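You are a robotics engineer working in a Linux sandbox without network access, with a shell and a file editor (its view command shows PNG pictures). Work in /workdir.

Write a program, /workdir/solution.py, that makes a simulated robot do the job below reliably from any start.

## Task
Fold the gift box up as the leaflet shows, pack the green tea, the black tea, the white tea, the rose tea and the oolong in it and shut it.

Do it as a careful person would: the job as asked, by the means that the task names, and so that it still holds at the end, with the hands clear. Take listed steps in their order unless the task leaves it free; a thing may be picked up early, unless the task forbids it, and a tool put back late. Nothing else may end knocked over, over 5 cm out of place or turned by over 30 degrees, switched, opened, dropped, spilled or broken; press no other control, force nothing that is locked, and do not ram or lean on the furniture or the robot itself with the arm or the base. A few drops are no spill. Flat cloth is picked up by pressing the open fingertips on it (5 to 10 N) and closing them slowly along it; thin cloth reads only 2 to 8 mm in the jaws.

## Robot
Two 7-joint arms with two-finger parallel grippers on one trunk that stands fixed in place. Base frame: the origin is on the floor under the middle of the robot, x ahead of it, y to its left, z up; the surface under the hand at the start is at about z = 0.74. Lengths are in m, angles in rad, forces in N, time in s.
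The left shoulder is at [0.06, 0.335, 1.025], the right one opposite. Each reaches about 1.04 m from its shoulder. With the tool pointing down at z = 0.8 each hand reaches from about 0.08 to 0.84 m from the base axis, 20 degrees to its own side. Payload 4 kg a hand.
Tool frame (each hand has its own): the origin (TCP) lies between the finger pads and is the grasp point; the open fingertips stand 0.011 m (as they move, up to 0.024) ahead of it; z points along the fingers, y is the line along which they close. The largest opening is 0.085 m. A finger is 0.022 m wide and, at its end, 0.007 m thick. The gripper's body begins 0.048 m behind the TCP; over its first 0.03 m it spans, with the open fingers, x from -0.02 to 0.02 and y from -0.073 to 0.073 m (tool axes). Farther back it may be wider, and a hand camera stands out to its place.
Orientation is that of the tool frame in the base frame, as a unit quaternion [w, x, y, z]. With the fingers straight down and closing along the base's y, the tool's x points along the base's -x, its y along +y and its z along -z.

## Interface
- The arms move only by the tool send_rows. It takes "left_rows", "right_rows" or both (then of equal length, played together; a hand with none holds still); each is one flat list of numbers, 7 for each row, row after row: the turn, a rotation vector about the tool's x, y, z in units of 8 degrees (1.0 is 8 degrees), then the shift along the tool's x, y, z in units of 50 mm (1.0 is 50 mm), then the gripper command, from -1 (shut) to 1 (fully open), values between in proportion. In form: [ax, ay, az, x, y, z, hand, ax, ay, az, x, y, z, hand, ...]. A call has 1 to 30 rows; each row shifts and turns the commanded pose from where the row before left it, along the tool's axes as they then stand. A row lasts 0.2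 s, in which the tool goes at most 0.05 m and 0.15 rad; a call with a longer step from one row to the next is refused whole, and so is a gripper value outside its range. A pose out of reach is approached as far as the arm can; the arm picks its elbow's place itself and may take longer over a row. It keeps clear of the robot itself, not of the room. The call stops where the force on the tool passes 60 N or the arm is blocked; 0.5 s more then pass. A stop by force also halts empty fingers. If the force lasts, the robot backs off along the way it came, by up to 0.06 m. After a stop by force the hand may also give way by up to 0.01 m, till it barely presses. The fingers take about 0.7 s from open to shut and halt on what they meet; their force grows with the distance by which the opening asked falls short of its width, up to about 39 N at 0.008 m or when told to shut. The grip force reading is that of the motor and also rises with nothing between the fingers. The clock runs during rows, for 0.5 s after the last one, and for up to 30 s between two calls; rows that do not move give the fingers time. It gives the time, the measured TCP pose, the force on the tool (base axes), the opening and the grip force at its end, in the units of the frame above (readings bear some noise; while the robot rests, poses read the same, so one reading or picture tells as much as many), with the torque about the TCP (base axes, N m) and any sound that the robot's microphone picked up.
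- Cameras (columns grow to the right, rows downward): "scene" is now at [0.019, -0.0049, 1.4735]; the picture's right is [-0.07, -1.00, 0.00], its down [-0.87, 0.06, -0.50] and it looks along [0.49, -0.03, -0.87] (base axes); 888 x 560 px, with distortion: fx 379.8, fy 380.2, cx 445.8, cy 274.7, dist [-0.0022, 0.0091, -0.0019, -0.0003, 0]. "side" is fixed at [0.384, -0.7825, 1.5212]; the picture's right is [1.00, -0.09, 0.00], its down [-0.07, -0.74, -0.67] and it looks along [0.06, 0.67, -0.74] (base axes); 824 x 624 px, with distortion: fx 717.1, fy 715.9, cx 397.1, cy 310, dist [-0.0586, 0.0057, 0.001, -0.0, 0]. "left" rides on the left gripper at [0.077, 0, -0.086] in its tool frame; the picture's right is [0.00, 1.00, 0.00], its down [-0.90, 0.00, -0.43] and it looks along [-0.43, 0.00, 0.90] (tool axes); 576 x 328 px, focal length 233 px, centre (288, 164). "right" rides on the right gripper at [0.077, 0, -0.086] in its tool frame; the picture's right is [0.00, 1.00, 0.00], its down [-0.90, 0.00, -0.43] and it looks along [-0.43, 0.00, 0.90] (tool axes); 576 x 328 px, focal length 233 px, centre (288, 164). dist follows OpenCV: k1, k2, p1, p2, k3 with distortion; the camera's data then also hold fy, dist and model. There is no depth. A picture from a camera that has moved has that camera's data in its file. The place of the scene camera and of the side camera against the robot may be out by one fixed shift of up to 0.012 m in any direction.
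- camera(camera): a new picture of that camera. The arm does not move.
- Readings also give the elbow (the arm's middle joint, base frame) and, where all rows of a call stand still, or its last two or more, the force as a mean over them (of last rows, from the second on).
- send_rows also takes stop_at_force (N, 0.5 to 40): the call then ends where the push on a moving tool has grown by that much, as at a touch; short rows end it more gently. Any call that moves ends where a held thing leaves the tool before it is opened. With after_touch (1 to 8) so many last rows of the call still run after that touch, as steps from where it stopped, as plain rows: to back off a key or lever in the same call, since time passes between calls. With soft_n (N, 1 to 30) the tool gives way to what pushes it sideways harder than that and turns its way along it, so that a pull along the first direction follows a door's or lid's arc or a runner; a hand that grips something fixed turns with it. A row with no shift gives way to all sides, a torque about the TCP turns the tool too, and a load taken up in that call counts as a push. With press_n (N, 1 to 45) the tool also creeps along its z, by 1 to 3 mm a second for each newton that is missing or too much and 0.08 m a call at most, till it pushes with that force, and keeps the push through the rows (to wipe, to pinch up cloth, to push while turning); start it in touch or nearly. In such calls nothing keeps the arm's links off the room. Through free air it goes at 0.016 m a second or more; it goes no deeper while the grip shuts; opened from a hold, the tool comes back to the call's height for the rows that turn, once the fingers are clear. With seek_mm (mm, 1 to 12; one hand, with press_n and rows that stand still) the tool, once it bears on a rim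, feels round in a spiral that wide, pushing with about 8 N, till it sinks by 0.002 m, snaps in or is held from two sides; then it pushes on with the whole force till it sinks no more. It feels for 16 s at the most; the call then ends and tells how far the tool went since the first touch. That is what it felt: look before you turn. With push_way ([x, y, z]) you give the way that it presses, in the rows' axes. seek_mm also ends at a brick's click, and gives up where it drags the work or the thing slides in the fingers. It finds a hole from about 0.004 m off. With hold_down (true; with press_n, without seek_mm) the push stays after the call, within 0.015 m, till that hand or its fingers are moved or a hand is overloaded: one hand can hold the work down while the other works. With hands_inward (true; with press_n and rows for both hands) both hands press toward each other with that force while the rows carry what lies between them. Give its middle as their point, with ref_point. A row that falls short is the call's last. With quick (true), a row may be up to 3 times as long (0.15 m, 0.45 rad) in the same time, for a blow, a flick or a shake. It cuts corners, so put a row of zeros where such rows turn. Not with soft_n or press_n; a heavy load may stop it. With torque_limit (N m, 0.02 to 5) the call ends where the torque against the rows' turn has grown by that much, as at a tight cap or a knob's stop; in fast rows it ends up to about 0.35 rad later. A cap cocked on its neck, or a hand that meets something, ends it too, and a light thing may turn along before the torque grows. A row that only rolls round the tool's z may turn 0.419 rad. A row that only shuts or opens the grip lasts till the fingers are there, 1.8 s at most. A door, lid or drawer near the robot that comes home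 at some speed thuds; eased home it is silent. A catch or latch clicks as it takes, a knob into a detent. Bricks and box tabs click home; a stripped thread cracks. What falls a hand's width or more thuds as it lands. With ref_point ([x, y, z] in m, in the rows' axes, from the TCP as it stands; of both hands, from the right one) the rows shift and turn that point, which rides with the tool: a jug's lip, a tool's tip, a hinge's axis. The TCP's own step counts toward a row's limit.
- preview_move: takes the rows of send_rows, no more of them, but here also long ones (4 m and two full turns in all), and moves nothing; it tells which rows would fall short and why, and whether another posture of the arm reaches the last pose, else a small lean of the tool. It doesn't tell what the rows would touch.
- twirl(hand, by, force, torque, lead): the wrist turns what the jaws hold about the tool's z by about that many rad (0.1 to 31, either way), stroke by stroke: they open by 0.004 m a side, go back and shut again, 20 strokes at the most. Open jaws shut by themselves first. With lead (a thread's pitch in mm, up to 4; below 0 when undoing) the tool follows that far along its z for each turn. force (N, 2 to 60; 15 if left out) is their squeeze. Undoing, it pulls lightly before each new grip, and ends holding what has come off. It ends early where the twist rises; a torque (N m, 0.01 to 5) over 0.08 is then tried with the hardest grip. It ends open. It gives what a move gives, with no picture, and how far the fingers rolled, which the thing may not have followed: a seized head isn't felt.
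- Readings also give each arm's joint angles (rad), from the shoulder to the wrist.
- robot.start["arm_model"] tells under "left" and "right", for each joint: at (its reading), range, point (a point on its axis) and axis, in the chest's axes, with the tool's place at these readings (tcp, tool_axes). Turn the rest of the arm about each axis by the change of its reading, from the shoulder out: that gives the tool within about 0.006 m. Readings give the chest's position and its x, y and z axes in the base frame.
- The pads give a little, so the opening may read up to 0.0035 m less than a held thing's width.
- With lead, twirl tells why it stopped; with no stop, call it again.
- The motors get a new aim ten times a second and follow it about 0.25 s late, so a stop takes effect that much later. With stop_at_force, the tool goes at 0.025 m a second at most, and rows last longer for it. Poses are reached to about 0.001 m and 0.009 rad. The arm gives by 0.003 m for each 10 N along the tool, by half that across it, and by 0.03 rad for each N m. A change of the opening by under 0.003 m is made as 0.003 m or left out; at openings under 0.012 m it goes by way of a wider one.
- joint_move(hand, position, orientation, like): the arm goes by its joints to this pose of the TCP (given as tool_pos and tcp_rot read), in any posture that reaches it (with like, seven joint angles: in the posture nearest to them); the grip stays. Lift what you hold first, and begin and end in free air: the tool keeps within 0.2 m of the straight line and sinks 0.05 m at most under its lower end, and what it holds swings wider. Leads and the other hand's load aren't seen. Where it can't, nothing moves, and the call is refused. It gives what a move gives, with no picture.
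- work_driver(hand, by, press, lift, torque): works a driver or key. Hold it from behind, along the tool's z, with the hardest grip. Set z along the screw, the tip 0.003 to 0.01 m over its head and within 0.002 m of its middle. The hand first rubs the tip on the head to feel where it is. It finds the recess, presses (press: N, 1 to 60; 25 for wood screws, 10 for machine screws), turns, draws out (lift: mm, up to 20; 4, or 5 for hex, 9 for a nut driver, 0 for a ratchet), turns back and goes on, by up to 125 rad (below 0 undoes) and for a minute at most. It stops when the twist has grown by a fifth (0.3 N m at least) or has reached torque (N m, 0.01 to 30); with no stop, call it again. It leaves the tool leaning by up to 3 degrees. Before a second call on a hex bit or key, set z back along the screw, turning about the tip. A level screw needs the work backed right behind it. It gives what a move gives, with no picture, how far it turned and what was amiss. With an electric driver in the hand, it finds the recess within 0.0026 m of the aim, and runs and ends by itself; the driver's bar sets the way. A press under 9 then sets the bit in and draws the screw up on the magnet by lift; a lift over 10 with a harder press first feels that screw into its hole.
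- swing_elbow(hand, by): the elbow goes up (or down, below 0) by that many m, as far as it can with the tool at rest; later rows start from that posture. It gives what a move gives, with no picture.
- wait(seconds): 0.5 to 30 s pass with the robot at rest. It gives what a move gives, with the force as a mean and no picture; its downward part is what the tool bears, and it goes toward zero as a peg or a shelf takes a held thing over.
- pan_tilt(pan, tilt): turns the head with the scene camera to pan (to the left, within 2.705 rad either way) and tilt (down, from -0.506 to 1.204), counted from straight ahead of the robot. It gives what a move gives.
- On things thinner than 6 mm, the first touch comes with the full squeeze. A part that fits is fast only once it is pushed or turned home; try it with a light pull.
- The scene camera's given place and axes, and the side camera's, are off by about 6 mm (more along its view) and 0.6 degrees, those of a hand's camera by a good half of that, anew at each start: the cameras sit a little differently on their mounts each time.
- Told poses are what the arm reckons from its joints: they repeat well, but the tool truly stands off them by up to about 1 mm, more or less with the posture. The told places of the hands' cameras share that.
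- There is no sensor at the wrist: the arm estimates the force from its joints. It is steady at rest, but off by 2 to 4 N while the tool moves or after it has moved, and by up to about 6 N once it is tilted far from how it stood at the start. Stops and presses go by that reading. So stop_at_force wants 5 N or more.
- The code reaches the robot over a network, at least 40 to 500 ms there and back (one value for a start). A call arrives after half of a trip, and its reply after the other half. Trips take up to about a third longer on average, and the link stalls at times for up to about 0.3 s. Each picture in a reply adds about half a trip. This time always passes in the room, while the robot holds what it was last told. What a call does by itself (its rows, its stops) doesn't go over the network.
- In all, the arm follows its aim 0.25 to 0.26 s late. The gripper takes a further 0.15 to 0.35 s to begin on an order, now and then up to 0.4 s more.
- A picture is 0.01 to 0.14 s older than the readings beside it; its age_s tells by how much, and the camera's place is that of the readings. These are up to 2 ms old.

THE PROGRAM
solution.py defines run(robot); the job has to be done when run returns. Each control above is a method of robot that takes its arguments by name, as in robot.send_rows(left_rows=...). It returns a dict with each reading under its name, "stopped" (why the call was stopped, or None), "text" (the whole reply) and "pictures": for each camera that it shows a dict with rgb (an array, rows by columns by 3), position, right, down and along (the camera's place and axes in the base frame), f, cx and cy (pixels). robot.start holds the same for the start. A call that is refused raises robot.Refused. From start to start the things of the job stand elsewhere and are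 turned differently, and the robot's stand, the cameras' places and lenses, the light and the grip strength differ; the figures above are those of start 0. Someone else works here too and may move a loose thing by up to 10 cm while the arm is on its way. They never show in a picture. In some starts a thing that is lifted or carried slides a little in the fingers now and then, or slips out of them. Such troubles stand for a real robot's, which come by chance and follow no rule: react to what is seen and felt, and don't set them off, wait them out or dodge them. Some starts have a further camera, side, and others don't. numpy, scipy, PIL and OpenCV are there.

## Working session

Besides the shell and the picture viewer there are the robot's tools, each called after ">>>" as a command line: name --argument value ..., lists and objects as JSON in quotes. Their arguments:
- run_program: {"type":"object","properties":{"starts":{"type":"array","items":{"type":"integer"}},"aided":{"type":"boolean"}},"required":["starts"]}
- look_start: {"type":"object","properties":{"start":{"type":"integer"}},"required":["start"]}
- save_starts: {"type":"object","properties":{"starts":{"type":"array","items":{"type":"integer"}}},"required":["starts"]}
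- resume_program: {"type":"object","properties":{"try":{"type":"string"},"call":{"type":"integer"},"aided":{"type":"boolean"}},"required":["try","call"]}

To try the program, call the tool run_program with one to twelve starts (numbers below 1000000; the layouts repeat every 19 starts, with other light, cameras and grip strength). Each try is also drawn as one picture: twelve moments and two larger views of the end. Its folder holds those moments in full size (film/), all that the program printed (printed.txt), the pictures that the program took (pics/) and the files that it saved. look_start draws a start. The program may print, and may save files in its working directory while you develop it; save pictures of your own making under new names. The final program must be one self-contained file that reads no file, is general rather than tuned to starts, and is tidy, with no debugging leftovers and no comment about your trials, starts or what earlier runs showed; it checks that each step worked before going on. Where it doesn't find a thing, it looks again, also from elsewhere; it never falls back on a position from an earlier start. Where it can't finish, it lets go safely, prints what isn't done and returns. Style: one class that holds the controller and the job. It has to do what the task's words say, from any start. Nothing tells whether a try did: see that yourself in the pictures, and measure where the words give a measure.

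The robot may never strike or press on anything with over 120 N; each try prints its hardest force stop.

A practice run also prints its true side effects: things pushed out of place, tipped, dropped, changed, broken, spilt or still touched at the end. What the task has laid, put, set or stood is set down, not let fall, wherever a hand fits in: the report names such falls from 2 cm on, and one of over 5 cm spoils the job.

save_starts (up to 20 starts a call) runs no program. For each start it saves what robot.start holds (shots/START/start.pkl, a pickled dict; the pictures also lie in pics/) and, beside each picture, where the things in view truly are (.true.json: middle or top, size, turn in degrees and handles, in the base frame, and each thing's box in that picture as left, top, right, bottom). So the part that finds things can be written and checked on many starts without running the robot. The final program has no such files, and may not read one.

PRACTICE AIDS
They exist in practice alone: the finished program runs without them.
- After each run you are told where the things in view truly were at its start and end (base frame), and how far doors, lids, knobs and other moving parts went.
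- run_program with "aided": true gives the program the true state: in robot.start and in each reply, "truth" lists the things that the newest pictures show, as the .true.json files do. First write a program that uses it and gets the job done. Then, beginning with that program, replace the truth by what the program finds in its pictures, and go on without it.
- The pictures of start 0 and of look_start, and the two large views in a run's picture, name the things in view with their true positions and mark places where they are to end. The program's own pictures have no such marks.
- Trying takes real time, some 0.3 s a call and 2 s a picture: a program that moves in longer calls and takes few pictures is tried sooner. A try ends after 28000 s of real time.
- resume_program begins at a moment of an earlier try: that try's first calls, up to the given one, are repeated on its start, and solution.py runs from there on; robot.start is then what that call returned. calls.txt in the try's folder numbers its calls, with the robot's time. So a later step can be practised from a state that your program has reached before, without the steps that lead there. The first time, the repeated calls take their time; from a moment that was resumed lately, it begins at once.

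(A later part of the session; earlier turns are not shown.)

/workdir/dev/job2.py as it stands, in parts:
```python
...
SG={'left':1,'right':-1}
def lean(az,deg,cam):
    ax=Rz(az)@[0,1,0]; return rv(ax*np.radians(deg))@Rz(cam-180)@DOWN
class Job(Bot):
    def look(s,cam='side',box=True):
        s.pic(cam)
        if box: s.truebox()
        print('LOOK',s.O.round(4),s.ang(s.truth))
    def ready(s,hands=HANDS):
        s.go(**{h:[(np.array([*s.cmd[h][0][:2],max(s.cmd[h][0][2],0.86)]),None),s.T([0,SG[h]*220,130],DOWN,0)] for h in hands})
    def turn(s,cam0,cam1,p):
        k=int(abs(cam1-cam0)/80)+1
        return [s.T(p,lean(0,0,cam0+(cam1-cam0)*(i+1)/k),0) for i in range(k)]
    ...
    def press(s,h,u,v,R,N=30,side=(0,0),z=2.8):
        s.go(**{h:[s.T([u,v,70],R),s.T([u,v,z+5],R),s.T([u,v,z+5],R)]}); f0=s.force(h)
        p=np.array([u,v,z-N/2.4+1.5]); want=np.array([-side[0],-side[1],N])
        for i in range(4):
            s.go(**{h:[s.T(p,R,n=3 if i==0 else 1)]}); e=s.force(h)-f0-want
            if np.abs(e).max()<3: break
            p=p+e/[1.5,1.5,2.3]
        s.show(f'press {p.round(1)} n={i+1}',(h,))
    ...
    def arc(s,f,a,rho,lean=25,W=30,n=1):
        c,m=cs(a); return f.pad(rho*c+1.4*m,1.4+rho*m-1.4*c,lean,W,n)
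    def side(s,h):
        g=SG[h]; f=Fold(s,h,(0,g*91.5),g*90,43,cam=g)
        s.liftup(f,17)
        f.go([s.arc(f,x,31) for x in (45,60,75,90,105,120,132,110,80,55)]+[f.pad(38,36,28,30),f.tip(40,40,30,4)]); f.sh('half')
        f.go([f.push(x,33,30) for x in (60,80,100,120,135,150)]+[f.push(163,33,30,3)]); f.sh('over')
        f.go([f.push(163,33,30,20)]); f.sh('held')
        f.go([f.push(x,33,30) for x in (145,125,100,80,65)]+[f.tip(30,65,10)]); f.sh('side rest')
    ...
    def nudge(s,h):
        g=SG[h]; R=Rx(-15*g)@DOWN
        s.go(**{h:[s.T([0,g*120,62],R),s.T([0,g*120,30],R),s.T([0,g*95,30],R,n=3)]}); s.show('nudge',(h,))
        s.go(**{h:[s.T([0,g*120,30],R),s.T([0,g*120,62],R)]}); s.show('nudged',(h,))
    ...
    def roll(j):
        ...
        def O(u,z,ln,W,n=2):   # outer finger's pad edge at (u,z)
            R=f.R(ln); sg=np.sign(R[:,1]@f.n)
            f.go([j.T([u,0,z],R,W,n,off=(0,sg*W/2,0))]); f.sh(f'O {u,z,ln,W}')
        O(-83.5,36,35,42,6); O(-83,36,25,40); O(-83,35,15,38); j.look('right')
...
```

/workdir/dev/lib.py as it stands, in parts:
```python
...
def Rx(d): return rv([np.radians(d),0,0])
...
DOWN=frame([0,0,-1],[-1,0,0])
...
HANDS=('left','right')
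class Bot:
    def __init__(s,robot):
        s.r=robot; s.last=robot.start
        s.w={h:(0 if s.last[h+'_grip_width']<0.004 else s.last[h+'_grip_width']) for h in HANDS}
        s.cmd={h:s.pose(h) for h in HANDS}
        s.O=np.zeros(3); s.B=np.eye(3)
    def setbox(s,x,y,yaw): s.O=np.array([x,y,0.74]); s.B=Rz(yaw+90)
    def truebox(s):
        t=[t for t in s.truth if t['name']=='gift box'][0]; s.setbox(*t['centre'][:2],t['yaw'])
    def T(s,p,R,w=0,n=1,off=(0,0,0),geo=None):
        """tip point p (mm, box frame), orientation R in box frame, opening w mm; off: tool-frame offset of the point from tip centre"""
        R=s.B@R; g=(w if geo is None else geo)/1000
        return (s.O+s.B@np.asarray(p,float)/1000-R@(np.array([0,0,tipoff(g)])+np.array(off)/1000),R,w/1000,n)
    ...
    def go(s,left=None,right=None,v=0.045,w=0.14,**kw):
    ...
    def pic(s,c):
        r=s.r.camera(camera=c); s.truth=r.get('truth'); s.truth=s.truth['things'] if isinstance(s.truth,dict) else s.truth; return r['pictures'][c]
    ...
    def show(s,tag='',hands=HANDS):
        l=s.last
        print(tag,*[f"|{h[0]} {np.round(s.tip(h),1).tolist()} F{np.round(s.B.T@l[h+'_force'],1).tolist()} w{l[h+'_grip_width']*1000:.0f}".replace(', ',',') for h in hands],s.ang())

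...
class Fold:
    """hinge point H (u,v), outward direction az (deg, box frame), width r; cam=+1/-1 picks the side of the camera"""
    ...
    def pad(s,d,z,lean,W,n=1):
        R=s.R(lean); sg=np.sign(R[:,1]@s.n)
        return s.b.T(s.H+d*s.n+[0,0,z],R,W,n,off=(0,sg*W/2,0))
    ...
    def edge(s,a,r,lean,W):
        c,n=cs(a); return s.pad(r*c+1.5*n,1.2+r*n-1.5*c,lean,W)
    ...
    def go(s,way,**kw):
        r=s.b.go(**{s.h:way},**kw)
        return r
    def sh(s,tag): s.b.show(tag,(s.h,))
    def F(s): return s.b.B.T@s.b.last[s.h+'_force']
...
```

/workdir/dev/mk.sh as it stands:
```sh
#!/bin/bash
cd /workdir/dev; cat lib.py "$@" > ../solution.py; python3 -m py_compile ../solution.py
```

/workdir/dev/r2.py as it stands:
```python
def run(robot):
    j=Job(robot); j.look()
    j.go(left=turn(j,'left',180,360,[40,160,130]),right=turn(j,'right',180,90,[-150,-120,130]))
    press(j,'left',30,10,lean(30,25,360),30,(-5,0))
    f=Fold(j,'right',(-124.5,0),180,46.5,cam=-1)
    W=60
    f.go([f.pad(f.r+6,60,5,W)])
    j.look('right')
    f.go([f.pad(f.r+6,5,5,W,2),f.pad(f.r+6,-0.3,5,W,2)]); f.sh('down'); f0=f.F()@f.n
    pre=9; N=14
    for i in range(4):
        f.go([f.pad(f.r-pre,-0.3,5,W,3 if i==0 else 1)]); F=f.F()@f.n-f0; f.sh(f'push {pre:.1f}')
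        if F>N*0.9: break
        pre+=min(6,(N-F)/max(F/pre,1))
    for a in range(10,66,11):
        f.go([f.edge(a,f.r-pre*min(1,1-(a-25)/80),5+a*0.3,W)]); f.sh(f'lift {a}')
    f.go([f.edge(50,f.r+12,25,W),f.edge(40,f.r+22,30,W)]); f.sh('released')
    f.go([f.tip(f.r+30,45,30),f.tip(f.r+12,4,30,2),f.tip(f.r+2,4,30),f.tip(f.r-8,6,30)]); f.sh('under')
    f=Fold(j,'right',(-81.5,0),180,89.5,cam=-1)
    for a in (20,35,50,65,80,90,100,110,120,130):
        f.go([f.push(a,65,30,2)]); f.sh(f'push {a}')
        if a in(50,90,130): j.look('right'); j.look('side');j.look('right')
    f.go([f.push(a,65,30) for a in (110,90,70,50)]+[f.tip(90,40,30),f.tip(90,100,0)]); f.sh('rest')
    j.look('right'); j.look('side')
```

```bash
cd /workdir
cat > dev/job3.py <<'E'
class Job3(Job):
    def ear(s,h,e,Wp=13,hold=15):
        g=SG[h]
        def P(u,v,z,W=40,n=1): return s.T([e*(78.3+u),g*(v+W/2),z],DOWN,W,n)
        s.go(**{h:[P(28,150,60),P(28,150,22),P(33,100,22),P(28,83,22),P(19,72,22),P(5,66,22),P(-22,66,22)]},v=0.02); s.show('swept',(h,))
        s.go(**{h:[P(-22,92.9-W,18,W,2) for W in (30,20,Wp)]+[P(-22,92.9-Wp,18,Wp,hold)]}); s.show('pinched',(h,))
        s.go(**{h:[P(-22,66,18,40,3),P(5,66,20,40),P(22,66,22,40),P(22,66,60,40)]},v=0.02); s.show('ear rest',(h,))
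    def ears(s):
        s.ready(); s.look()
        s.press('right',0,-5,Rx(28)@DOWN,20); s.ear('left',-1); s.ear('left',1); s.ready(); s.look()
        s.press('left',0,5,Rx(-28)@DOWN,20); s.ear('right',-1); s.ear('right',1); s.ready(); s.look()
E
cat > dev/r9.py <<'E'
def run(robot):
    j=Job3(robot); j.look(); j.ears()
E
dev/mk.sh job2.py job3.py r9.py; sed -n 1,32p runs/032_start12/calls.txt | tr '\n' ';'
```

```text
1 0.1 s camera;2 1.9 s send_rows;3 1.9 s camera;4 4.1 s send_rows;5 5.3 s send_rows;6 6.0 s send_rows;7 8.0 s send_rows;8 9.1 s send_rows;9 9.9 s send_rows;10 11.7 s send_rows;11 13.8 s send_rows;12 17.4 s send_rows;13 19.7 s send_rows;14 24.3 s send_rows;15 26.4 s send_rows;16 28.7 s send_rows;17 28.8 s camera;18 31.0 s send_rows;19 32.1 s send_rows;20 32.9 s send_rows;21 34.8 s send_rows;22 36.0 s send_rows;23 36.7 s send_rows;24 38.6 s send_rows;25 40.7 s send_rows;26 44.3 s send_rows;27 46.6 s send_rows;28 51.2 s send_rows;29 53.3 s send_rows;30 57.0 s send_rows;31 58.9 s send_rows;32 64.4 s send_rows;
```

>>> resume_program --try "032_start12" --call 29 --aided true

```text
start 12: the program ran to its end; ended at 117 s after 26 calls; force stops 0; side effects: none; picture: runs/034_start12/film.png
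truly, at the start (base frame, m): gift box middle [0.471, -0.014, 0.741], turned -84.0 degrees; green tea middle [0.501, 0.21, 0.748], turned 168.0 degrees; gift box inside top [0.473, -0.014, 0.743], turned -84.0 degrees; black tea middle [0.411, 0.303, 0.748], turned -75.0 degrees; white tea middle [0.583, 0.335, 0.748], turned 116.0 degrees; rose tea middle [0.588, -0.208, 0.748], turned -134.0 degrees; oolong middle [0.475, -0.318, 0.748], turned -174.0 degrees; gift box right side middle [0.482, -0.126, 0.741], turned to 0.0 degrees (shut 90.0, open 0.0); gift box right back ear middle [0.584, -0.116, 0.741], turned to 0.0 degrees (shut 90.0, open 0.0); gift box right front ear middle [0.378, -0.137, 0.741], turned to -0.0 degrees (shut 90.0, open 0.0); gift box back wall middle [0.574, -0.004, 0.741], turned to -0.0 degrees (shut 90.0, open 0.0); gift box right lid wing middle [0.685, -0.097, 0.741], turned to 0.0 degrees (shut 90.0, open 0.0); gift box front wall middle [0.368, -0.024, 0.741], turned to -0.0 degrees (shut 90.0, open 0.0); gift box left side middle [0.46, 0.099, 0.741], turned to 0.0 degrees (shut 90.0, open 0.0); gift box wall top middle [0.344, -0.027, 0.741], turned to -0.0 degrees (shut 90.0, open 0.0); gift box lid middle [0.671, 0.006, 0.741], turned to 0.0 degrees (shut 90.0, open 0.0)
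truly, at the end (base frame, m): gift box middle [0.475, -0.018, 0.742], turned -83.0 degrees; green tea middle [0.501, 0.21, 0.748], turned 168.0 degrees; gift box inside top [0.476, -0.018, 0.743], turned -83.0 degrees; black tea middle [0.411, 0.303, 0.748], turned -75.0 degrees; white tea middle [0.583, 0.335, 0.748], turned 116.0 degrees; rose tea middle [0.588, -0.208, 0.748], turned -134.0 degrees; oolong middle [0.475, -0.318, 0.748], turned -174.0 degrees; gift box left side middle [0.463, 0.076, 0.763], turned to 81.2 degrees (shut 90.0, open 0.0); gift box right side middle [0.486, -0.11, 0.763], turned to 85.8 degrees (shut 90.0, open 0.0); gift box left back ear middle [0.54, 0.061, 0.766], turned to 98.3 degrees (shut 90.0, open 0.0); gift box left front ear middle [0.391, 0.041, 0.767], turned to 94.4 degrees (shut 90.0, open 0.0); gift box right back ear middle [0.558, -0.077, 0.765], turned to 95.6 degrees (shut 90.0, open 0.0); gift box right front ear middle [0.407, -0.093, 0.765], turned to 95.4 degrees (shut 90.0, open 0.0); gift box right lid wing middle [0.69, -0.096, 0.742], turned to 0.0 degrees (shut 90.0, open 0.0); gift box left lid wing middle [0.665, 0.109, 0.742], turned to 0.0 degrees (shut 90.0, open 0.0); gift box front wall middle [0.372, -0.03, 0.742], turned to 0.1 degrees (shut 90.0, open 0.0)
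truly, parts that move: gift box right side turns from 90 (shut) to 0 (open) degrees: 0 at the start, 0 to 155.9 on the way, 85.8 at the end; gift box right back ear turns from 90 (shut) to 0 (open) degrees: 0 at the start, -63 to 167.3 on the way, 95.6 at the end; gift box right front ear turns from 90 (shut) to 0 (open) degrees: -0 at the start, -63 to 165.4 on the way, 95.4 at the end; gift box back wall turns from 90 (shut) to 0 (open) degrees: -0 at the start, -0 to -0 on the way, 0 at the end; gift box right lid wing turns from 90 (shut) to 0 (open) degrees: 0 at the start, 0 to 0 on the way, 0 at the end; gift box front wall turns from 90 (shut) to 0 (open) degrees: -0 at the start, -0 to 0.1 on the way, 0.1 at the end; gift box left side turns from 90 (shut) to 0 (open) degrees: 0 at the start, 0 to 154.8 on the way, 81.2 at the end; gift box wall top turns from 90 (shut) to 0 (open) degrees: -0 at the start, -0 to 0.5 on the way, 0.5 at the end
LOOK [ 0.471 -0.013  0.74 ] box[0,0,1]-84 ls=88 rs=88 lfe=-28 lbe=-28 rbe=-30 rfe=-30
LOOK [ 0.47  -0.013  0.74 ] box[0,0,2]-84 rs=88 ls=88 rbe=-30 rfe=-30 lbe=-28 lfe=-28
press [-4.2 -8.2 -1.9] n=2 |r [-3.8,-1.7,3.2] F[-2.5,-3.1,37.1] w0 box[0,0,1]-84 rs=88 ls=88 rfe=-30 rbe=-30 lfe=-28
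swept |l [-55.5,85.0,21.5] F[0.5,-1.5,1.3] w40 box[13,-8,1]-83 lfe=141 ls=85 rs=88 wt=0 rfe=-30 rbe=-30
pinched |l [-56.6,86.2,17.5] F[1.4,-1.4,0.7] w13 box[13,-8,1]-83 lfe=167 ls=79 rs=88 wt=0 rfe=-30 rbe=-30
ear rest |l [-99.4,85.9,60.1] F[1.1,0.1,0.1] w40 box[13,-8,1]-83 lfe=95 rs=88 ls=79 wt=0 rfe=-30 rbe=-30
swept |l [56.1,85.2,21.3] F[2.4,-0.1,0.2] w40 box[11,-7,1]-83 lbe=156 ls=84 rs=88 lfe=94 wt=0 rfe=-30 rbe=-30
pinched |l [56.7,86.3,17.5] F[0.2,-1.2,0.6] w13 box[11,-7,1]-83 lbe=172 ls=81 rs=88 lfe=94 wt=0 rfe=-30 rbe=-30
ear rest |l [100.2,86.7,59.7] F[-0.0,0.8,-0.2] w40 box[11,-7,1]-83 lbe=98 rs=88 lfe=94 ls=81 wt=0 rfe=-30
LOOK [ 0.475 -0.019  0.74 ] box[0,0,2]-83 rs=88 rfe=-30 ls=81 rbe=-30 lbe=98 lfe=94
press [-1.9  7.5 -6.1] n=2 |l [0.6,5.1,2.6] F[-1.5,-1.5,19.2] w0 box[0,0,1]-83 ls=81 lfe=94 lbe=98 rs=88 wt=0 rbe=-30
swept |r [-60.1,-83.7,8.5] F[0.1,-1.0,0.8] w40 box[0,0,1]-83 rfe=136 rs=89 ls=81 lfe=94 lbe=98 wt=0
  STOP stopped in row 7 (right hand): the held thing left the tool; the commanded pose is now the measured one
pinched |r [-55.5,-87.1,17.6] F[1.4,-2.2,-0.5] w12 box[0,1,1]-83 rfe=165 rs=90 ls=81 lfe=94 lbe=98 wt=0
ear rest |r [-100.9,-86.3,59.8] F[1.9,-1.6,1.0] w40 box[0,1,1]-83 rfe=95 ls=81 lfe=94 lbe=98 rs=86 wt=0
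swept |r [56.5,-86.1,21.6] F[1.3,0.2,2.0] w40 box[0,1,1]-83 rbe=143 rs=87 ls=81 lfe=94 lbe=98 rfe=95 wt=0
pinched |r [56.6,-86.8,17.2] F[1.5,-2.0,-0.6] w11 box[0,1,1]-83 rbe=167 rs=92 ls=81 lfe=94 lbe=98 rfe=95 wt=0
ear rest |r [100.2,-86.8,59.6] F[1.2,-1.1,-1.0] w40 box[1,1,1]-83 rbe=96 ls=81 lfe=94 lbe=98 rs=86 rfe=95 wt=0
LOOK [ 0.475 -0.018  0.74 ] box[0,0,2]-83 ls=81 rs=86 lbe=98 lfe=94 rbe=96 rfe=95
```

```bash
cd /workdir
cat > dev/job3.py <<'E'
class Job3(Job):
    def ear(s,h,e,Wp=14,hold=12):
        g=SG[h]
        def P(u,v,z,W=40,n=1): return s.T([e*(78.3+u),g*(v+W/2),z],DOWN,W,n)
        s.go(**{h:[P(28,150,60),P(28,150,22),P(33,100,22),P(28,83,22),P(19,72,22),P(5,66,22),P(-22,66,22)]},v=0.02); s.show('swept',(h,))
        s.go(**{h:[P(-22,92-W,18,W,2) for W in (30,20,Wp)]+[P(-22,92-Wp,18,Wp,hold)]}); s.show('pinched',(h,))
        s.go(**{h:[P(-22,66,18,40,3),P(5,66,20,40),P(22,66,22,40),P(22,66,60,40)]},v=0.02); s.show('ear rest',(h,))
    def stage1(s):
        s.ready(); s.look()
        s.press('left',0,5,Rx(-28)@DOWN,30,(0,-5)); s.side('right'); s.ready(); s.look()
        s.press('right',0,-5,Rx(28)@DOWN,30,(0,5)); s.side('left'); s.ear('left',-1); s.ear('left',1); s.nudge('left'); s.ready(); s.look()
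        s.press('left',0,5,Rx(-28)@DOWN,20); s.ear('right',-1); s.ear('right',1); s.nudge('right'); s.ready(); s.look()
    def front(j):
        j.go(left=j.turn(180,360,[40,160,130]),right=j.turn(180,90,[-150,-120,130]))
        j.press('left',42,10,lean(30,25,360),30,(-5,0))
        f=Fold(j,'right',(-124.5,0),180,46.5,cam=-1); r=f.r; W=85
        f.go([f.pad(r+6,60,5,W),f.pad(r+6,5,5,W,2),f.pad(r+6,-2,5,W,2)]); f0=f.F()@f.n
        pre=9
        f.go([f.pad(r-pre,-2,5,W,3)]); f.sh('push')
        f.go([f.edge(a,r-pre*min(1,1-(a-25)/80),5+a*0.3,W) for a in np.linspace(10,65,6)]); f.sh('lift'); j.look('right')
        f.go([f.edge(50,r+12,20,W),f.pad(r+12,15,15,W),f.pad(r+8,4,15,40,3)]); j.look('right')
        A=Fold(j,'right',(-81.5,0),180,43,cam=-1)
        A.go([A.pad(75,4,15,40,2)]+[j.arc(A,a,rho,15,40,2) for a,rho in ((10,70),(20,62),(30,58),(45,55),(60,55),(75,55),(88,55))]); A.sh('up'); j.look('right')
def run(robot):
    j=Job3(robot); j.look(); j.stage1(); j.front()
E
dev/mk.sh job2.py job3.py
```

```text
(no output)
```

>>> run_program --starts '[12]' --aided true

```text
start 12: the program ran to its end; ended at 135 s after 67 calls; force stops 0; side effects: gb box is still touched; gb box inner is still touched; picture: runs/035_start12/film.png
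truly, at the start (base frame, m): gift box middle [0.471, -0.014, 0.741], turned -84.0 degrees; green tea middle [0.501, 0.21, 0.748], turned 168.0 degrees; gift box inside top [0.473, -0.014, 0.743], turned -84.0 degrees; black tea middle [0.411, 0.303, 0.748], turned -75.0 degrees; white tea middle [0.583, 0.335, 0.748], turned 116.0 degrees; rose tea middle [0.588, -0.208, 0.748], turned -134.0 degrees; oolong middle [0.475, -0.318, 0.748], turned -174.0 degrees; gift box right side middle [0.482, -0.126, 0.741], turned to 0.0 degrees (shut 90.0, open 0.0); gift box right back ear middle [0.584, -0.116, 0.741], turned to 0.0 degrees (shut 90.0, open 0.0); gift box right front ear middle [0.378, -0.137, 0.741], turned to -0.0 degrees (shut 90.0, open 0.0); gift box back wall middle [0.574, -0.004, 0.741], turned to -0.0 degrees (shut 90.0, open 0.0); gift box right lid wing middle [0.685, -0.097, 0.741], turned to 0.0 degrees (shut 90.0, open 0.0); gift box front wall middle [0.368, -0.024, 0.741], turned to -0.0 degrees (shut 90.0, open 0.0); gift box left side middle [0.46, 0.099, 0.741], turned to 0.0 degrees (shut 90.0, open 0.0); gift box wall top middle [0.344, -0.027, 0.741], turned to -0.0 degrees (shut 90.0, open 0.0); gift box lid middle [0.671, 0.006, 0.741], turned to 0.0 degrees (shut 90.0, open 0.0)
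truly, at the end (base frame, m): gift box middle [0.481, -0.013, 0.741], turned -85.0 degrees; green tea middle [0.485, 0.117, 0.748], turned 169.0 degrees; gift box inside top [0.483, -0.012, 0.743], turned -85.0 degrees; black tea middle [0.411, 0.303, 0.748], turned -75.0 degrees; white tea middle [0.583, 0.335, 0.748], turned 116.0 degrees; rose tea middle [0.588, -0.208, 0.748], turned -134.0 degrees; oolong middle [0.475, -0.318, 0.748], turned -174.0 degrees; gift box inner wall middle [0.399, -0.02, 0.809], turned to 11.5 degrees (shut 90.0, open 0.0); gift box wall top middle [0.389, -0.021, 0.786], turned to 30.1 degrees (shut 90.0, open 0.0); gift box left back ear middle [0.551, 0.062, 0.764], turned to 94.8 degrees (shut 90.0, open 0.0); gift box back wall middle [0.584, -0.003, 0.742], turned to 0.0 degrees (shut 90.0, open 0.0); gift box front wall middle [0.394, -0.02, 0.762], turned to 74.0 degrees (shut 90.0, open 0.0); gift box right back ear middle [0.564, -0.073, 0.763], turned to 94.2 degrees (shut 90.0, open 0.0); gift box left front ear middle [0.397, 0.045, 0.764], turned to 88.7 degrees (shut 90.0, open 0.0); gift box right front ear middle [0.41, -0.084, 0.764], turned to 91.2 degrees (shut 90.0, open 0.0); gift box left side middle [0.473, 0.079, 0.763], turned to 88.2 degrees (shut 90.0, open 0.0)
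truly, parts that move: gift box right side turns from 90 (shut) to 0 (open) degrees: 0 at the start, 0 to 155.6 on the way, 88.9 at the end; gift box right back ear turns from 90 (shut) to 0 (open) degrees: 0 at the start, -62 to 166.9 on the way, 94.2 at the end; gift box right front ear turns from 90 (shut) to 0 (open) degrees: -0 at the start, -62.1 to 161.9 on the way, 91.2 at the end; gift box back wall turns from 90 (shut) to 0 (open) degrees: -0 at the start, -0 to -0 on the way, 0 at the end; gift box right lid wing turns from 90 (shut) to 0 (open) degrees: 0 at the start, 0 to 0 on the way, 0 at the end; gift box front wall turns from 90 (shut) to 0 (open) degrees: -0 at the start, -0 to 74 on the way, 74 at the end; gift box left side turns from 90 (shut) to 0 (open) degrees: 0 at the start, 0 to 154.3 on the way, 88.2 at the end; gift box wall top turns from 90 (shut) to 0 (open) degrees: -0 at the start, -0 to 40.7 on the way, 30.1 at the end
est |l [-100.4,85.6,60.4] F[1.8,0.1,-0.2] w40 box[12,-5,1]-84 lfe=89 rs=88 ls=84 wt=1 rfe=-30 rbe=-30
swept |l [56.7,85.1,22.4] F[2.1,-0.9,-0.1] w40 box[10,-5,1]-83 lbe=152 ls=84 rs=88 lfe=89 wt=1 rfe=-30 rbe=-30
pinched |l [56.5,84.4,18.2] F[0.6,0.0,0.8] w14 box[10,-5,1]-83 lbe=168 ls=86 rs=88 lfe=89 wt=1 rfe=-30 rbe=-30
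ear rest |l [100.2,85.5,60.6] F[0.8,-0.1,-0.2] w40 box[10,-5,1]-83 lbe=95 rs=88 ls=84 lfe=89 wt=1 rfe=-30 rbe=-30
nudge |l [0.2,95.6,30.0] F[2.2,1.5,0.0] w0 box[10,-5,1]-83 ls=92 rs=88 lfe=89 lbe=95 wt=1 rfe=-30 rbe=-30
nudged |l [-0.3,119.6,62.1] F[0.6,-0.8,-0.2] w0 box[10,-5,1]-83 ls=88 rs=88 lfe=89 lbe=95 wt=1 rfe=-30 rbe=-30
LOOK [ 0.476 -0.017  0.74 ] box[0,0,2]-83 rs=88 ls=88 rfe=-30 rbe=-30 lbe=95 lfe=89
press [-1.9  7.  -7. ] n=2 |l [0.7,4.8,2.6] F[-2.3,0.9,19.9] w0 box[0,0,1]-83 ls=88 lbe=95 lfe=89 rs=88 wt=1 rbe=-30
swept |r [-56.9,-86.1,21.7] F[0.2,0.3,0.2] w40 box[9,5,1]-85 rfe=143 rs=86 ls=88 lfe=89 lbe=95 wt=1
pinched |r [-57.4,-84.9,17.6] F[1.2,-2.3,1.0] w14 box[9,4,1]-85 rfe=162 rs=84 ls=88 lfe=89 lbe=95 wt=1
ear rest |r [-101.2,-86.3,59.6] F[0.7,-0.2,0.4] w40 box[9,4,1]-85 rfe=91 ls=88 lfe=89 lbe=95 rs=83 wt=1
swept |r [55.0,-86.5,22.2] F[2.4,-1.1,0.5] w40 box[9,4,1]-85 rbe=150 rs=85 ls=88 lfe=89 lbe=95 rfe=91 wt=1
pinched |r [55.2,-85.0,17.7] F[1.2,0.2,0.4] w13 box[8,4,1]-85 rbe=167 rs=90 ls=88 lfe=89 lbe=95 rfe=91 wt=1
ear rest |r [99.3,-86.0,60.3] F[-0.1,-0.7,-0.2] w40 box[8,4,1]-85 rbe=94 ls=88 lfe=89 lbe=95 rs=85 rfe=91 wt=1
nudge |r [-0.5,-97.2,30.2] F[0.6,-4.8,-0.3] w0 box[8,4,1]-85 rs=92 ls=88 rfe=91 lfe=89 lbe=95 rbe=94 wt=1
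nudged |r [-0.2,-120.0,62.4] F[0.1,-1.4,-0.5] w0 box[8,4,1]-85 rs=89 ls=88 lfe=89 lbe=95 rfe=91 rbe=94 wt=1
LOOK [ 0.481 -0.012  0.74 ] box[0,0,2]-85 ls=88 rs=89 lfe=89 rbe=94 lbe=95 rfe=91 wt=1
press [ 34.   13.2 -15.1] n=4 |l [43.1,9.3,5.0] F[3.4,0.4,30.5] w0 box[0,0,1]-85 lbe=95 rbe=94 ls=88 rs=89 lfe=89 rfe=91
push |r [-129.2,-0.1,3.1] F[-13.3,-0.8,7.1] w86 box[0,0,1]-85 wt=1 lbe=95 lfe=89 rfe=91 rbe=94 ls=88
lift |r [-109.3,-0.3,56.9] F[-4.8,-1.3,5.6] w86 box[0,-1,1]-85 iw=21 lbe=95 wt=41 lfe=89 rbe=94 rfe=91 ls=88
LOOK [ 0.481 -0.013  0.74 ] box[0,0,1]-85 iw=21 lbe=95 wt=41 lfe=89 rbe=94 rfe=91 ls=88
LOOK [ 0.481 -0.013  0.74 ] box[0,0,1]-85 iw=6 wt=16 lbe=95 rbe=94 ls=88 lfe=89 rfe=91
up |r [-67.5,0.4,64.1] F[-2.0,-1.6,5.5] w41 box[0,0,1]-85 iw=12 wt=30 lbe=95 fw=74 rbe=94 lfe=89 rfe=91 ls=88
LOOK [ 0.481 -0.013  0.74 ] box[0,0,1]-85 iw=12 wt=30 lbe=95 fw=74 rbe=94 lfe=89 rfe=91 ls=88
```

```bash
cd /workdir; cat > dev/r9.py <<'E'
def run(robot):
    s=Job3(robot); s.look(); h='right'; g=-1; e=-1
    s.press('left',0,5,Rx(-28)@DOWN,20)
    def P(u,v,z,W=40,n=1): return s.T([e*(78.3+u),g*(v+W/2),z],DOWN,W,n)
    for p in [(28,150,60),(28,150,22),(31,125,22),(33,100,22),(28,83,22),(19,72,22),(12,69,22),(5,66,22),(-8,66,22),(-22,66,22)]:
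        s.go(**{h:[P(*p)]},v=0.02); s.show(str(p))
        if p[1] in(72,69): s.pic('right')
E
dev/mk.sh job2.py job3.py r9.py
```

```text
(no output)
```

>>> resume_program --try "035_start12" --call 16 --aided true

```text
start 12: the program ran to its end; ended at 42 s after 17 calls; force stops 0; side effects: gb box is still touched; gb box right front ear is still touched; picture: runs/036_start12/film.png
truly, at the start (base frame, m): gift box middle [0.471, -0.014, 0.741], turned -84.0 degrees; green tea middle [0.501, 0.21, 0.748], turned 168.0 degrees; gift box inside top [0.473, -0.014, 0.743], turned -84.0 degrees; black tea middle [0.411, 0.303, 0.748], turned -75.0 degrees; white tea middle [0.583, 0.335, 0.748], turned 116.0 degrees; rose tea middle [0.588, -0.208, 0.748], turned -134.0 degrees; oolong middle [0.475, -0.318, 0.748], turned -174.0 degrees; gift box right side middle [0.482, -0.126, 0.741], turned to 0.0 degrees (shut 90.0, open 0.0); gift box right back ear middle [0.584, -0.116, 0.741], turned to 0.0 degrees (shut 90.0, open 0.0); gift box right front ear middle [0.378, -0.137, 0.741], turned to -0.0 degrees (shut 90.0, open 0.0); gift box back wall middle [0.574, -0.004, 0.741], turned to -0.0 degrees (shut 90.0, open 0.0); gift box right lid wing middle [0.685, -0.097, 0.741], turned to 0.0 degrees (shut 90.0, open 0.0); gift box front wall middle [0.368, -0.024, 0.741], turned to -0.0 degrees (shut 90.0, open 0.0); gift box left side middle [0.46, 0.099, 0.741], turned to 0.0 degrees (shut 90.0, open 0.0); gift box wall top middle [0.344, -0.027, 0.741], turned to -0.0 degrees (shut 90.0, open 0.0); gift box lid middle [0.671, 0.006, 0.741], turned to 0.0 degrees (shut 90.0, open 0.0)
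truly, at the end (base frame, m): gift box middle [0.48, -0.008, 0.741], turned -84.0 degrees; green tea middle [0.501, 0.21, 0.748], turned 168.0 degrees; gift box inside top [0.481, -0.008, 0.743], turned -84.0 degrees; black tea middle [0.411, 0.303, 0.748], turned -75.0 degrees; white tea middle [0.583, 0.335, 0.748], turned 116.0 degrees; rose tea middle [0.588, -0.208, 0.748], turned -134.0 degrees; oolong middle [0.475, -0.318, 0.748], turned -174.0 degrees; gift box right front ear middle [0.43, -0.088, 0.764], turned to 138.2 degrees (shut 90.0, open 0.0); gift box right side middle [0.489, -0.1, 0.763], turned to 86.3 degrees (shut 90.0, open 0.0); gift box left side middle [0.468, 0.105, 0.742], turned to 0.0 degrees (shut 90.0, open 0.0); gift box front wall middle [0.377, -0.018, 0.742], turned to 0.0 degrees (shut 90.0, open 0.0); gift box back wall middle [0.582, 0.002, 0.742], turned to 0.0 degrees (shut 90.0, open 0.0); gift box wall top middle [0.352, -0.021, 0.742], turned to 0.5 degrees (shut 90.0, open 0.0); gift box inner wall middle [0.328, -0.023, 0.742], turned to -0.0 degrees (shut 90.0, open 0.0); gift box left front ear middle [0.364, 0.094, 0.742], turned to 0.0 degrees (shut 90.0, open 0.0); gift box left back ear middle [0.571, 0.115, 0.742], turned to 0.0 degrees (shut 90.0, open 0.0)
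truly, parts that move: gift box right side turns from 90 (shut) to 0 (open) degrees: 0 at the start, 0 to 155.6 on the way, 86.3 at the end; gift box right back ear turns from 90 (shut) to 0 (open) degrees: 0 at the start, -62 to 0 on the way, -30 at the end; gift box right front ear turns from 90 (shut) to 0 (open) degrees: -0 at the start, -62.1 to 138.4 on the way, 138.2 at the end; gift box back wall turns from 90 (shut) to 0 (open) degrees: -0 at the start, -0 to -0 on the way, 0 at the end; gift box right lid wing turns from 90 (shut) to 0 (open) degrees: 0 at the start, 0 to 0 on the way, 0 at the end; gift box front wall turns from 90 (shut) to 0 (open) degrees: -0 at the start, -0.1 to -0 on the way, 0 at the end; gift box left side turns from 90 (shut) to 0 (open) degrees: 0 at the start, 0 to 0 on the way, 0 at the end; gift box wall top turns from 90 (shut) to 0 (open) degrees: -0 at the start, -0 to 0.5 on the way, 0.5 at the end
LOOK [ 0.471 -0.014  0.74 ] box[0,0,1]-84 rs=88 rbe=-30 rfe=-30
press [-2.8  7.4 -4.6] n=3 |l [-4.7,5.0,2.3] F[-3.7,2.9,44.1] w0 box[-1,1,1]-84 rs=88 rbe=-30 rfe=-30
(28, 150, 60) |l [-4.6,5.0,2.3] F[-3.8,2.8,43.9] w0 |r [-106.7,-169.5,59.6] F[0.7,-0.5,1.0] w40 box[-1,1,1]-84 rfe=-30 rs=88
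(28, 150, 22) |l [-4.6,5.0,2.3] F[-3.6,3.0,44.0] w0 |r [-107.2,-168.6,21.2] F[1.5,-1.4,0.3] w40 box[-1,1,1]-84 rfe=-30 rs=88
(31, 125, 22) |l [-4.6,5.0,2.3] F[-3.7,2.8,43.8] w0 |r [-110.0,-144.1,22.1] F[1.6,-2.6,-0.3] w40 box[-1,1,1]-84 rfe=-26 rs=88
(33, 100, 22) |l [-4.6,5.0,2.3] F[-3.5,2.6,43.9] w0 |r [-111.6,-119.3,21.9] F[1.2,-1.7,0.4] w40 box[-1,1,1]-84 rfe=14 rs=90
(28, 83, 22) |l [-4.6,5.0,2.3] F[-3.5,3.0,43.9] w0 |r [-108.6,-105.0,21.9] F[-1.1,-7.9,2.0] w40 box[-1,1,1]-84 rfe=38 rs=93
(19, 72, 22) |l [-0.5,7.6,2.4] F[0.5,5.6,41.5] w0 |r [-105.2,-96.9,21.6] F[-9.7,-11.4,4.1] w40 box[2,4,1]-85 rfe=38 rs=93 wt=0
(12, 69, 22) |l [2.6,8.2,2.4] F[2.9,6.2,41.8] w0 |r [-100.2,-93.5,21.1] F[-13.6,-10.3,3.5] w40 box[6,4,1]-85 rfe=40 rs=93 wt=0
(5, 66, 22) |l [5.2,8.9,2.1] F[5.5,6.4,40.6] w0 |r [-87.4,-87.1,22.8] F[-5.4,-4.7,2.8] w42 box[9,5,1]-84 rfe=66 rs=92 wt=0
(-8, 66, 22) |l [5.4,8.8,2.1] F[5.9,5.8,40.3] w0 |r [-71.2,-84.5,22.1] F[-2.1,-2.5,1.5] w41 box[10,5,1]-84 rfe=126 rs=89 wt=0
(-22, 66, 22) |l [5.4,8.8,2.1] F[5.6,5.7,40.4] w0 |r [-56.6,-84.8,22.1] F[-0.5,-0.8,1.4] w40 box[10,5,1]-84 rfe=138 rs=86 wt=0
```

```bash
cd /workdir
python3 - <<'E'
s=open('dev/lib.py').read()
s=s.replace("class Bot:\n    def __init__(s,robot):\n        s.r=robot;","""class Count:
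    def __init__(s,r): s._r=r; s.n=0; s.start=r.start; s.Refused=r.Refused
    def __getattr__(s,k):
        def f(**kw):
            s.n+=1; return getattr(s._r,k)(**kw)
        return f
class Bot:
    def __init__(s,robot):
        s.r=Count(robot);""")
open('dev/lib.py','w').write(s)
s=open('dev/job2.py').read()
s=s.replace("print('LOOK',","print('LOOK',s.r.n,")
open('dev/job2.py','w').write(s)
E
cat > dev/job3.py <<'E'
class Job3(Job):
    def ear(s,h,e,Wp=14,hold=12):
        g=SG[h]
        def P(u,v,z,W=40,n=1): return s.T([e*(78.3+u),g*(v+W/2),z],DOWN,W,n)
        s.go(**{h:[P(36,145,60),P(36,145,22),P(37,120,22),P(38,100,9),P(36,75,9),P(28,66,9),P(-22,66,12)]},v=0.02); s.show('swept',(h,))
        s.go(**{h:[P(-22,92-W,14,W,2) for W in (30,20,Wp)]+[P(-22,92-Wp,14,Wp,hold)]}); s.show('pinched',(h,))
        s.go(**{h:[P(-22,66,14,40,3),P(5,66,20,40),P(22,66,22,40),P(22,66,60,40)]},v=0.02); s.show('ear rest',(h,))
    def stage1(s):
        s.ready(); s.look()
        s.press('left',0,5,Rx(-28)@DOWN,30,(0,-5)); s.side('right'); s.ready(); s.look()
        s.press('right',0,-5,Rx(28)@DOWN,30,(0,5)); s.side('left'); s.ear('left',-1); s.ear('left',1); s.nudge('left'); s.ready(); s.look()
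        s.press('left',0,5,Rx(-28)@DOWN,20); s.ear('right',-1); s.ear('right',1); s.nudge('right'); s.ready(); s.look()
    def front(j):
        j.go(left=j.turn(180,360,[40,160,130]),right=j.turn(180,90,[-150,-120,130])); j.look()
        j.press('left',42,10,lean(30,25,360),30,(-5,0))
        f=Fold(j,'right',(-124.5,0),180,46.5,cam=-1); r=f.r; W=85
        f.go([f.pad(r+6,60,5,W),f.pad(r+6,5,5,W,2),f.pad(r+6,-2,5,W,2)]); f0=f.F()@f.n
        pre=9
        f.go([f.pad(r-pre,-2,5,W,3)]); f.sh('push')
        for a in (10,20,30,40,50):
            f.go([f.edge(a,r-pre,min(5,10-a*0.25),W)]); f.sh(f'lift {a}')
        for d,z,ln in ((15,26,0),(5,25,3),(-5,24,8),(-12,23,10)):
            f.go([f.pad(d,z,ln,W,2)]); f.sh(f'push {d}')
        f.go([f.pad(10,24,5,W),f.pad(40,24,5,W),f.pad(45,10,10,W)]); j.look('right')
def run(robot):
    j=Job3(robot); j.look(); j.stage1(); j.front()
E
dev/mk.sh job2.py job3.py
```

```text
(no output)
```

>>> run_program --starts '[12]' --aided true

```text
start 12: the program ran to its end; ended at 141 s after 73 calls; force stops 0; side effects: gb box is still touched; picture: runs/037_start12/film.png
truly, at the start (base frame, m): gift box middle [0.471, -0.014, 0.741], turned -84.0 degrees; green tea middle [0.501, 0.21, 0.748], turned 168.0 degrees; gift box inside top [0.473, -0.014, 0.743], turned -84.0 degrees; black tea middle [0.411, 0.303, 0.748], turned -75.0 degrees; white tea middle [0.583, 0.335, 0.748], turned 116.0 degrees; rose tea middle [0.588, -0.208, 0.748], turned -134.0 degrees; oolong middle [0.475, -0.318, 0.748], turned -174.0 degrees; gift box right side middle [0.482, -0.126, 0.741], turned to 0.0 degrees (shut 90.0, open 0.0); gift box right back ear middle [0.584, -0.116, 0.741], turned to 0.0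 degrees (shut 90.0, open 0.0); gift box right front ear middle [0.378, -0.137, 0.741], turned to -0.0 degrees (shut 90.0, open 0.0); gift box back wall middle [0.574, -0.004, 0.741], turned to -0.0 degrees (shut 90.0, open 0.0); gift box right lid wing middle [0.685, -0.097, 0.741], turned to 0.0 degrees (shut 90.0, open 0.0); gift box front wall middle [0.368, -0.024, 0.741], turned to -0.0 degrees (shut 90.0, open 0.0); gift box left side middle [0.46, 0.099, 0.741], turned to 0.0 degrees (shut 90.0, open 0.0); gift box wall top middle [0.344, -0.027, 0.741], turned to -0.0 degrees (shut 90.0, open 0.0); gift box lid middle [0.671, 0.006, 0.741], turned to 0.0 degrees (shut 90.0, open 0.0)
truly, at the end (base frame, m): gift box middle [0.47, -0.014, 0.741], turned -84.0 degrees; green tea middle [0.501, 0.21, 0.748], turned 168.0 degrees; gift box inside top [0.471, -0.013, 0.743], turned -84.0 degrees; black tea middle [0.411, 0.303, 0.748], turned -75.0 degrees; white tea middle [0.583, 0.335, 0.748], turned 116.0 degrees; rose tea middle [0.588, -0.208, 0.748], turned -134.0 degrees; oolong middle [0.475, -0.318, 0.748], turned -174.0 degrees; gift box inner wall middle [0.329, -0.029, 0.764], turned to 5.0 degrees (shut 90.0, open 0.0); gift box wall top middle [0.343, -0.027, 0.745], turned to 47.3 degrees (shut 90.0, open 0.0); gift box front wall middle [0.367, -0.025, 0.742], turned to 0.9 degrees (shut 90.0, open 0.0); gift box left back ear middle [0.539, 0.062, 0.764], turned to 91.8 degrees (shut 90.0, open 0.0); gift box back wall middle [0.572, -0.002, 0.741], turned to 0.0 degrees (shut 90.0, open 0.0); gift box left front ear middle [0.386, 0.043, 0.764], turned to 91.6 degrees (shut 90.0, open 0.0); gift box right front ear middle [0.4, -0.086, 0.763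], turned to 92.5 degrees (shut 90.0, open 0.0); gift box right back ear middle [0.554, -0.072, 0.763], turned to 92.3 degrees (shut 90.0, open 0.0); gift box left side middle [0.46, 0.078, 0.763], turned to 87.6 degrees (shut 90.0, open 0.0)
truly, parts that move: gift box right side turns from 90 (shut) to 0 (open) degrees: 0 at the start, 0 to 156.1 on the way, 89.1 at the end; gift box right back ear turns from 90 (shut) to 0 (open) degrees: 0 at the start, -63.6 to 163.5 on the way, 92.3 at the end; gift box right front ear turns from 90 (shut) to 0 (open) degrees: -0 at the start, -63.7 to 163.6 on the way, 92.5 at the end; gift box back wall turns from 90 (shut) to 0 (open) degrees: -0 at the start, -0 to -0 on the way, 0 at the end; gift box right lid wing turns from 90 (shut) to 0 (open) degrees: 0 at the start, 0 to 0 on the way, 0 at the end; gift box front wall turns from 90 (shut) to 0 (open) degrees: -0 at the start, -0 to 8.1 on the way, 0.9 at the end; gift box left side turns from 90 (shut) to 0 (open) degrees: 0 at the start, 0 to 153.1 on the way, 87.6 at the end; gift box wall top turns from 90 (shut) to 0 (open) degrees: -0 at the start, -0 to 98.8 on the way, 47.3 at the end
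0.74 ] box[0,0,2]-84 rs=88 ls=88 rbe=-31 rfe=-31 lbe=92 lfe=92
press [-2.6  8.1 -7.4] n=3 |l [1.9,4.9,2.8] F[-0.4,-2.7,20.9] w0 box[1,0,1]-84 ls=88 lfe=92 lbe=92 rs=88 rbe=-31
swept |r [-55.8,-86.7,12.3] F[0.3,0.4,0.9] w40 box[1,0,1]-84 rfe=144 rs=87 ls=88 lfe=92 lbe=92
pinched |r [-56.5,-86.0,14.2] F[3.1,-0.6,-0.7] w13 box[1,0,1]-84 rfe=164 rs=92 ls=88 lfe=92 lbe=92
ear rest |r [-100.6,-87.2,60.2] F[1.8,-1.4,-0.4] w40 box[1,0,1]-84 rfe=92 ls=88 lfe=92 lbe=92 rs=85
swept |r [56.1,-87.2,12.0] F[2.3,-0.2,0.3] w40 box[1,0,1]-84 rbe=145 rs=86 ls=88 lfe=92 lbe=92 rfe=92
pinched |r [56.6,-85.9,13.7] F[2.5,-1.6,1.1] w14 box[1,0,1]-84 rbe=164 rs=92 ls=88 lfe=92 lbe=92 rfe=92
ear rest |r [100.1,-86.8,60.3] F[1.5,-1.5,0.0] w40 box[1,0,1]-84 rbe=92 ls=88 lfe=92 lbe=92 rs=85 rfe=92
nudge |r [0.2,-100.5,29.8] F[1.1,-8.8,0.1] w0 box[1,1,1]-84 rs=92 ls=88 lfe=92 lbe=92 rfe=92 rbe=92
nudged |r [-0.2,-121.9,61.6] F[1.7,-0.6,-1.2] w0 box[1,1,1]-84 rs=89 ls=88 lfe=92 lbe=92 rfe=92 rbe=92
LOOK 53 [ 0.469 -0.013  0.74 ] box[0,0,2]-84 ls=88 rs=89 lbe=92 lfe=92 rbe=92 rfe=92
LOOK 55 [ 0.469 -0.013  0.74 ] box[0,0,2]-84 ls=88 rfe=92 lbe=92 lfe=92 rs=89
press [ 31.5  14.  -14.3] n=4 |l [42.9,9.4,5.0] F[5.3,1.6,28.6] w0 box[0,0,1]-84 lbe=92 rbe=92 ls=88 rs=89 lfe=92 rfe=92
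push |r [-128.7,-1.0,0.8] F[-13.9,0.3,2.5] w86 box[0,-1,1]-84 lbe=92 rfe=92 lfe=92 rbe=92 ls=88
lift 10 |r [-128.2,-1.1,8.5] F[-11.7,-1.3,0.8] w86 box[0,-1,1]-84 wt=1 iw=1 fw=4 lbe=92 lfe=92 rfe=92 rbe=92 ls=88
lift 20 |r [-127.3,-1.4,15.0] F[-13.9,-1.7,1.6] w86 box[0,-1,1]-84 wt=5 iw=5 fw=4 lbe=92 rfe=92 lfe=92 rbe=92 ls=88
lift 30 |r [-125.3,-1.3,19.8] F[-15.6,0.6,3.0] w86 box[1,-1,1]-84 wt=10 iw=9 fw=4 lbe=92 lfe=92 rfe=92 rbe=92 ls=88
lift 40 |r [-121.8,-1.4,24.0] F[-14.8,-3.5,4.4] w86 box[1,-1,1]-84 wt=17 iw=15 fw=2 lbe=92 lfe=92 rfe=92 rbe=92 ls=88
lift 50 |r [-115.5,-1.3,28.0] F[-12.6,-2.4,7.0] w86 box[1,-1,1]-84 iw=17 wt=31 lbe=92 lfe=92 rfe=92 rbe=92 ls=88
push 15 |r [-99.3,-0.7,26.6] F[-3.0,-1.1,2.4] w85 box[1,-1,1]-84 fw=4 iw=17 wt=51 lbe=92 lfe=92 rfe=92 rbe=92 ls=88
push 5 |r [-88.9,-0.8,27.8] F[-2.6,0.1,1.4] w85 box[1,-1,1]-84 fw=8 iw=16 wt=58 lbe=92 lfe=92 rfe=92 rbe=92 ls=88
push -5 |r [-82.3,-0.7,30.3] F[-6.5,-0.8,3.5] w86 box[1,-1,1]-84 iw=14 fw=8 wt=72 lbe=92 lfe=92 rfe=92 rbe=92 ls=88
push -12 |r [-74.0,-0.7,30.9] F[-5.7,-0.7,1.5] w86 box[1,-1,1]-84 iw=12 fw=8 wt=99 lbe=92 lfe=92 rfe=92 rbe=92 ls=88
LOOK 73 [ 0.47  -0.014  0.74 ] box[0,0,1]-84 iw=5 wt=47 fw=1 lbe=92 lfe=92 rfe=92 rbe=92 ls=88
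```

```bash
cd /workdir
cat > dev/job4.py <<'E'
class Job4(Job3):
    def crease(j,dend=-16):
        j.press('left',42,10,lean(30,25,360),38,(-5,0))
        f=Fold(j,'right',(-124.5,0),180,46.5,cam=-1); r=f.r; W=85
        f.go([f.pad(r+6,60,5,W),f.pad(r+6,5,5,W,2),f.pad(r+6,-2,5,W,2)]); f0=f.F()@f.n
        pre=9
        f.go([f.pad(r-pre,-2,5,W,3)]); f.sh('push')
        f.go([f.edge(a,r-pre,min(5,10-a*0.25),W) for a in (10,20,30,40,50)]+[f.pad(d,z,ln,W,2) for d,z,ln in ((15,25,0),(5,23,3),(-5,21,8),(dend,19,12))]); f.sh('creased')
        f.go([f.pad(5,22,15,W),f.pad(25,20,35,W)]); j.look('right')
    def roll(j):
        f=Fold(j,'right',(-81.5,0),180,47,cam=-1); W=85
        for a,rho in ((30,58),(45,52),(60,45),(75,39),(87,36)):
            f.go([j.arc(f,a,rho,38,W,2)]); f.sh(f'up {a}')
        def O(u,z,ln,W,n=2):   # outer finger's pad edge at (u,z)
            R=f.R(ln); sg=np.sign(R[:,1]@f.n)
            f.go([j.T([u,0,z],R,W,n,off=(0,sg*W/2,0))]); f.sh(f'O {u,z,ln,W}')
        O(-83.5,37,45,85,2); O(-83.5,37,45,40,6); O(-83,37,35,37); O(-83,37,25,36); O(-83,36,15,35); j.look('right')
        O(-83,30,6,32); O(-83,27,2,28); O(-83,24,0,23,3); O(-83,23,0,17,3); O(-83,24,0,13,3); O(-82,25,0,8,4)
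        j.look('right')
def run(robot):
    j=Job4(robot); j.look(); j.crease(); j.roll()
E
dev/mk.sh job2.py job3.py job4.py
```

```text
(no output)
```

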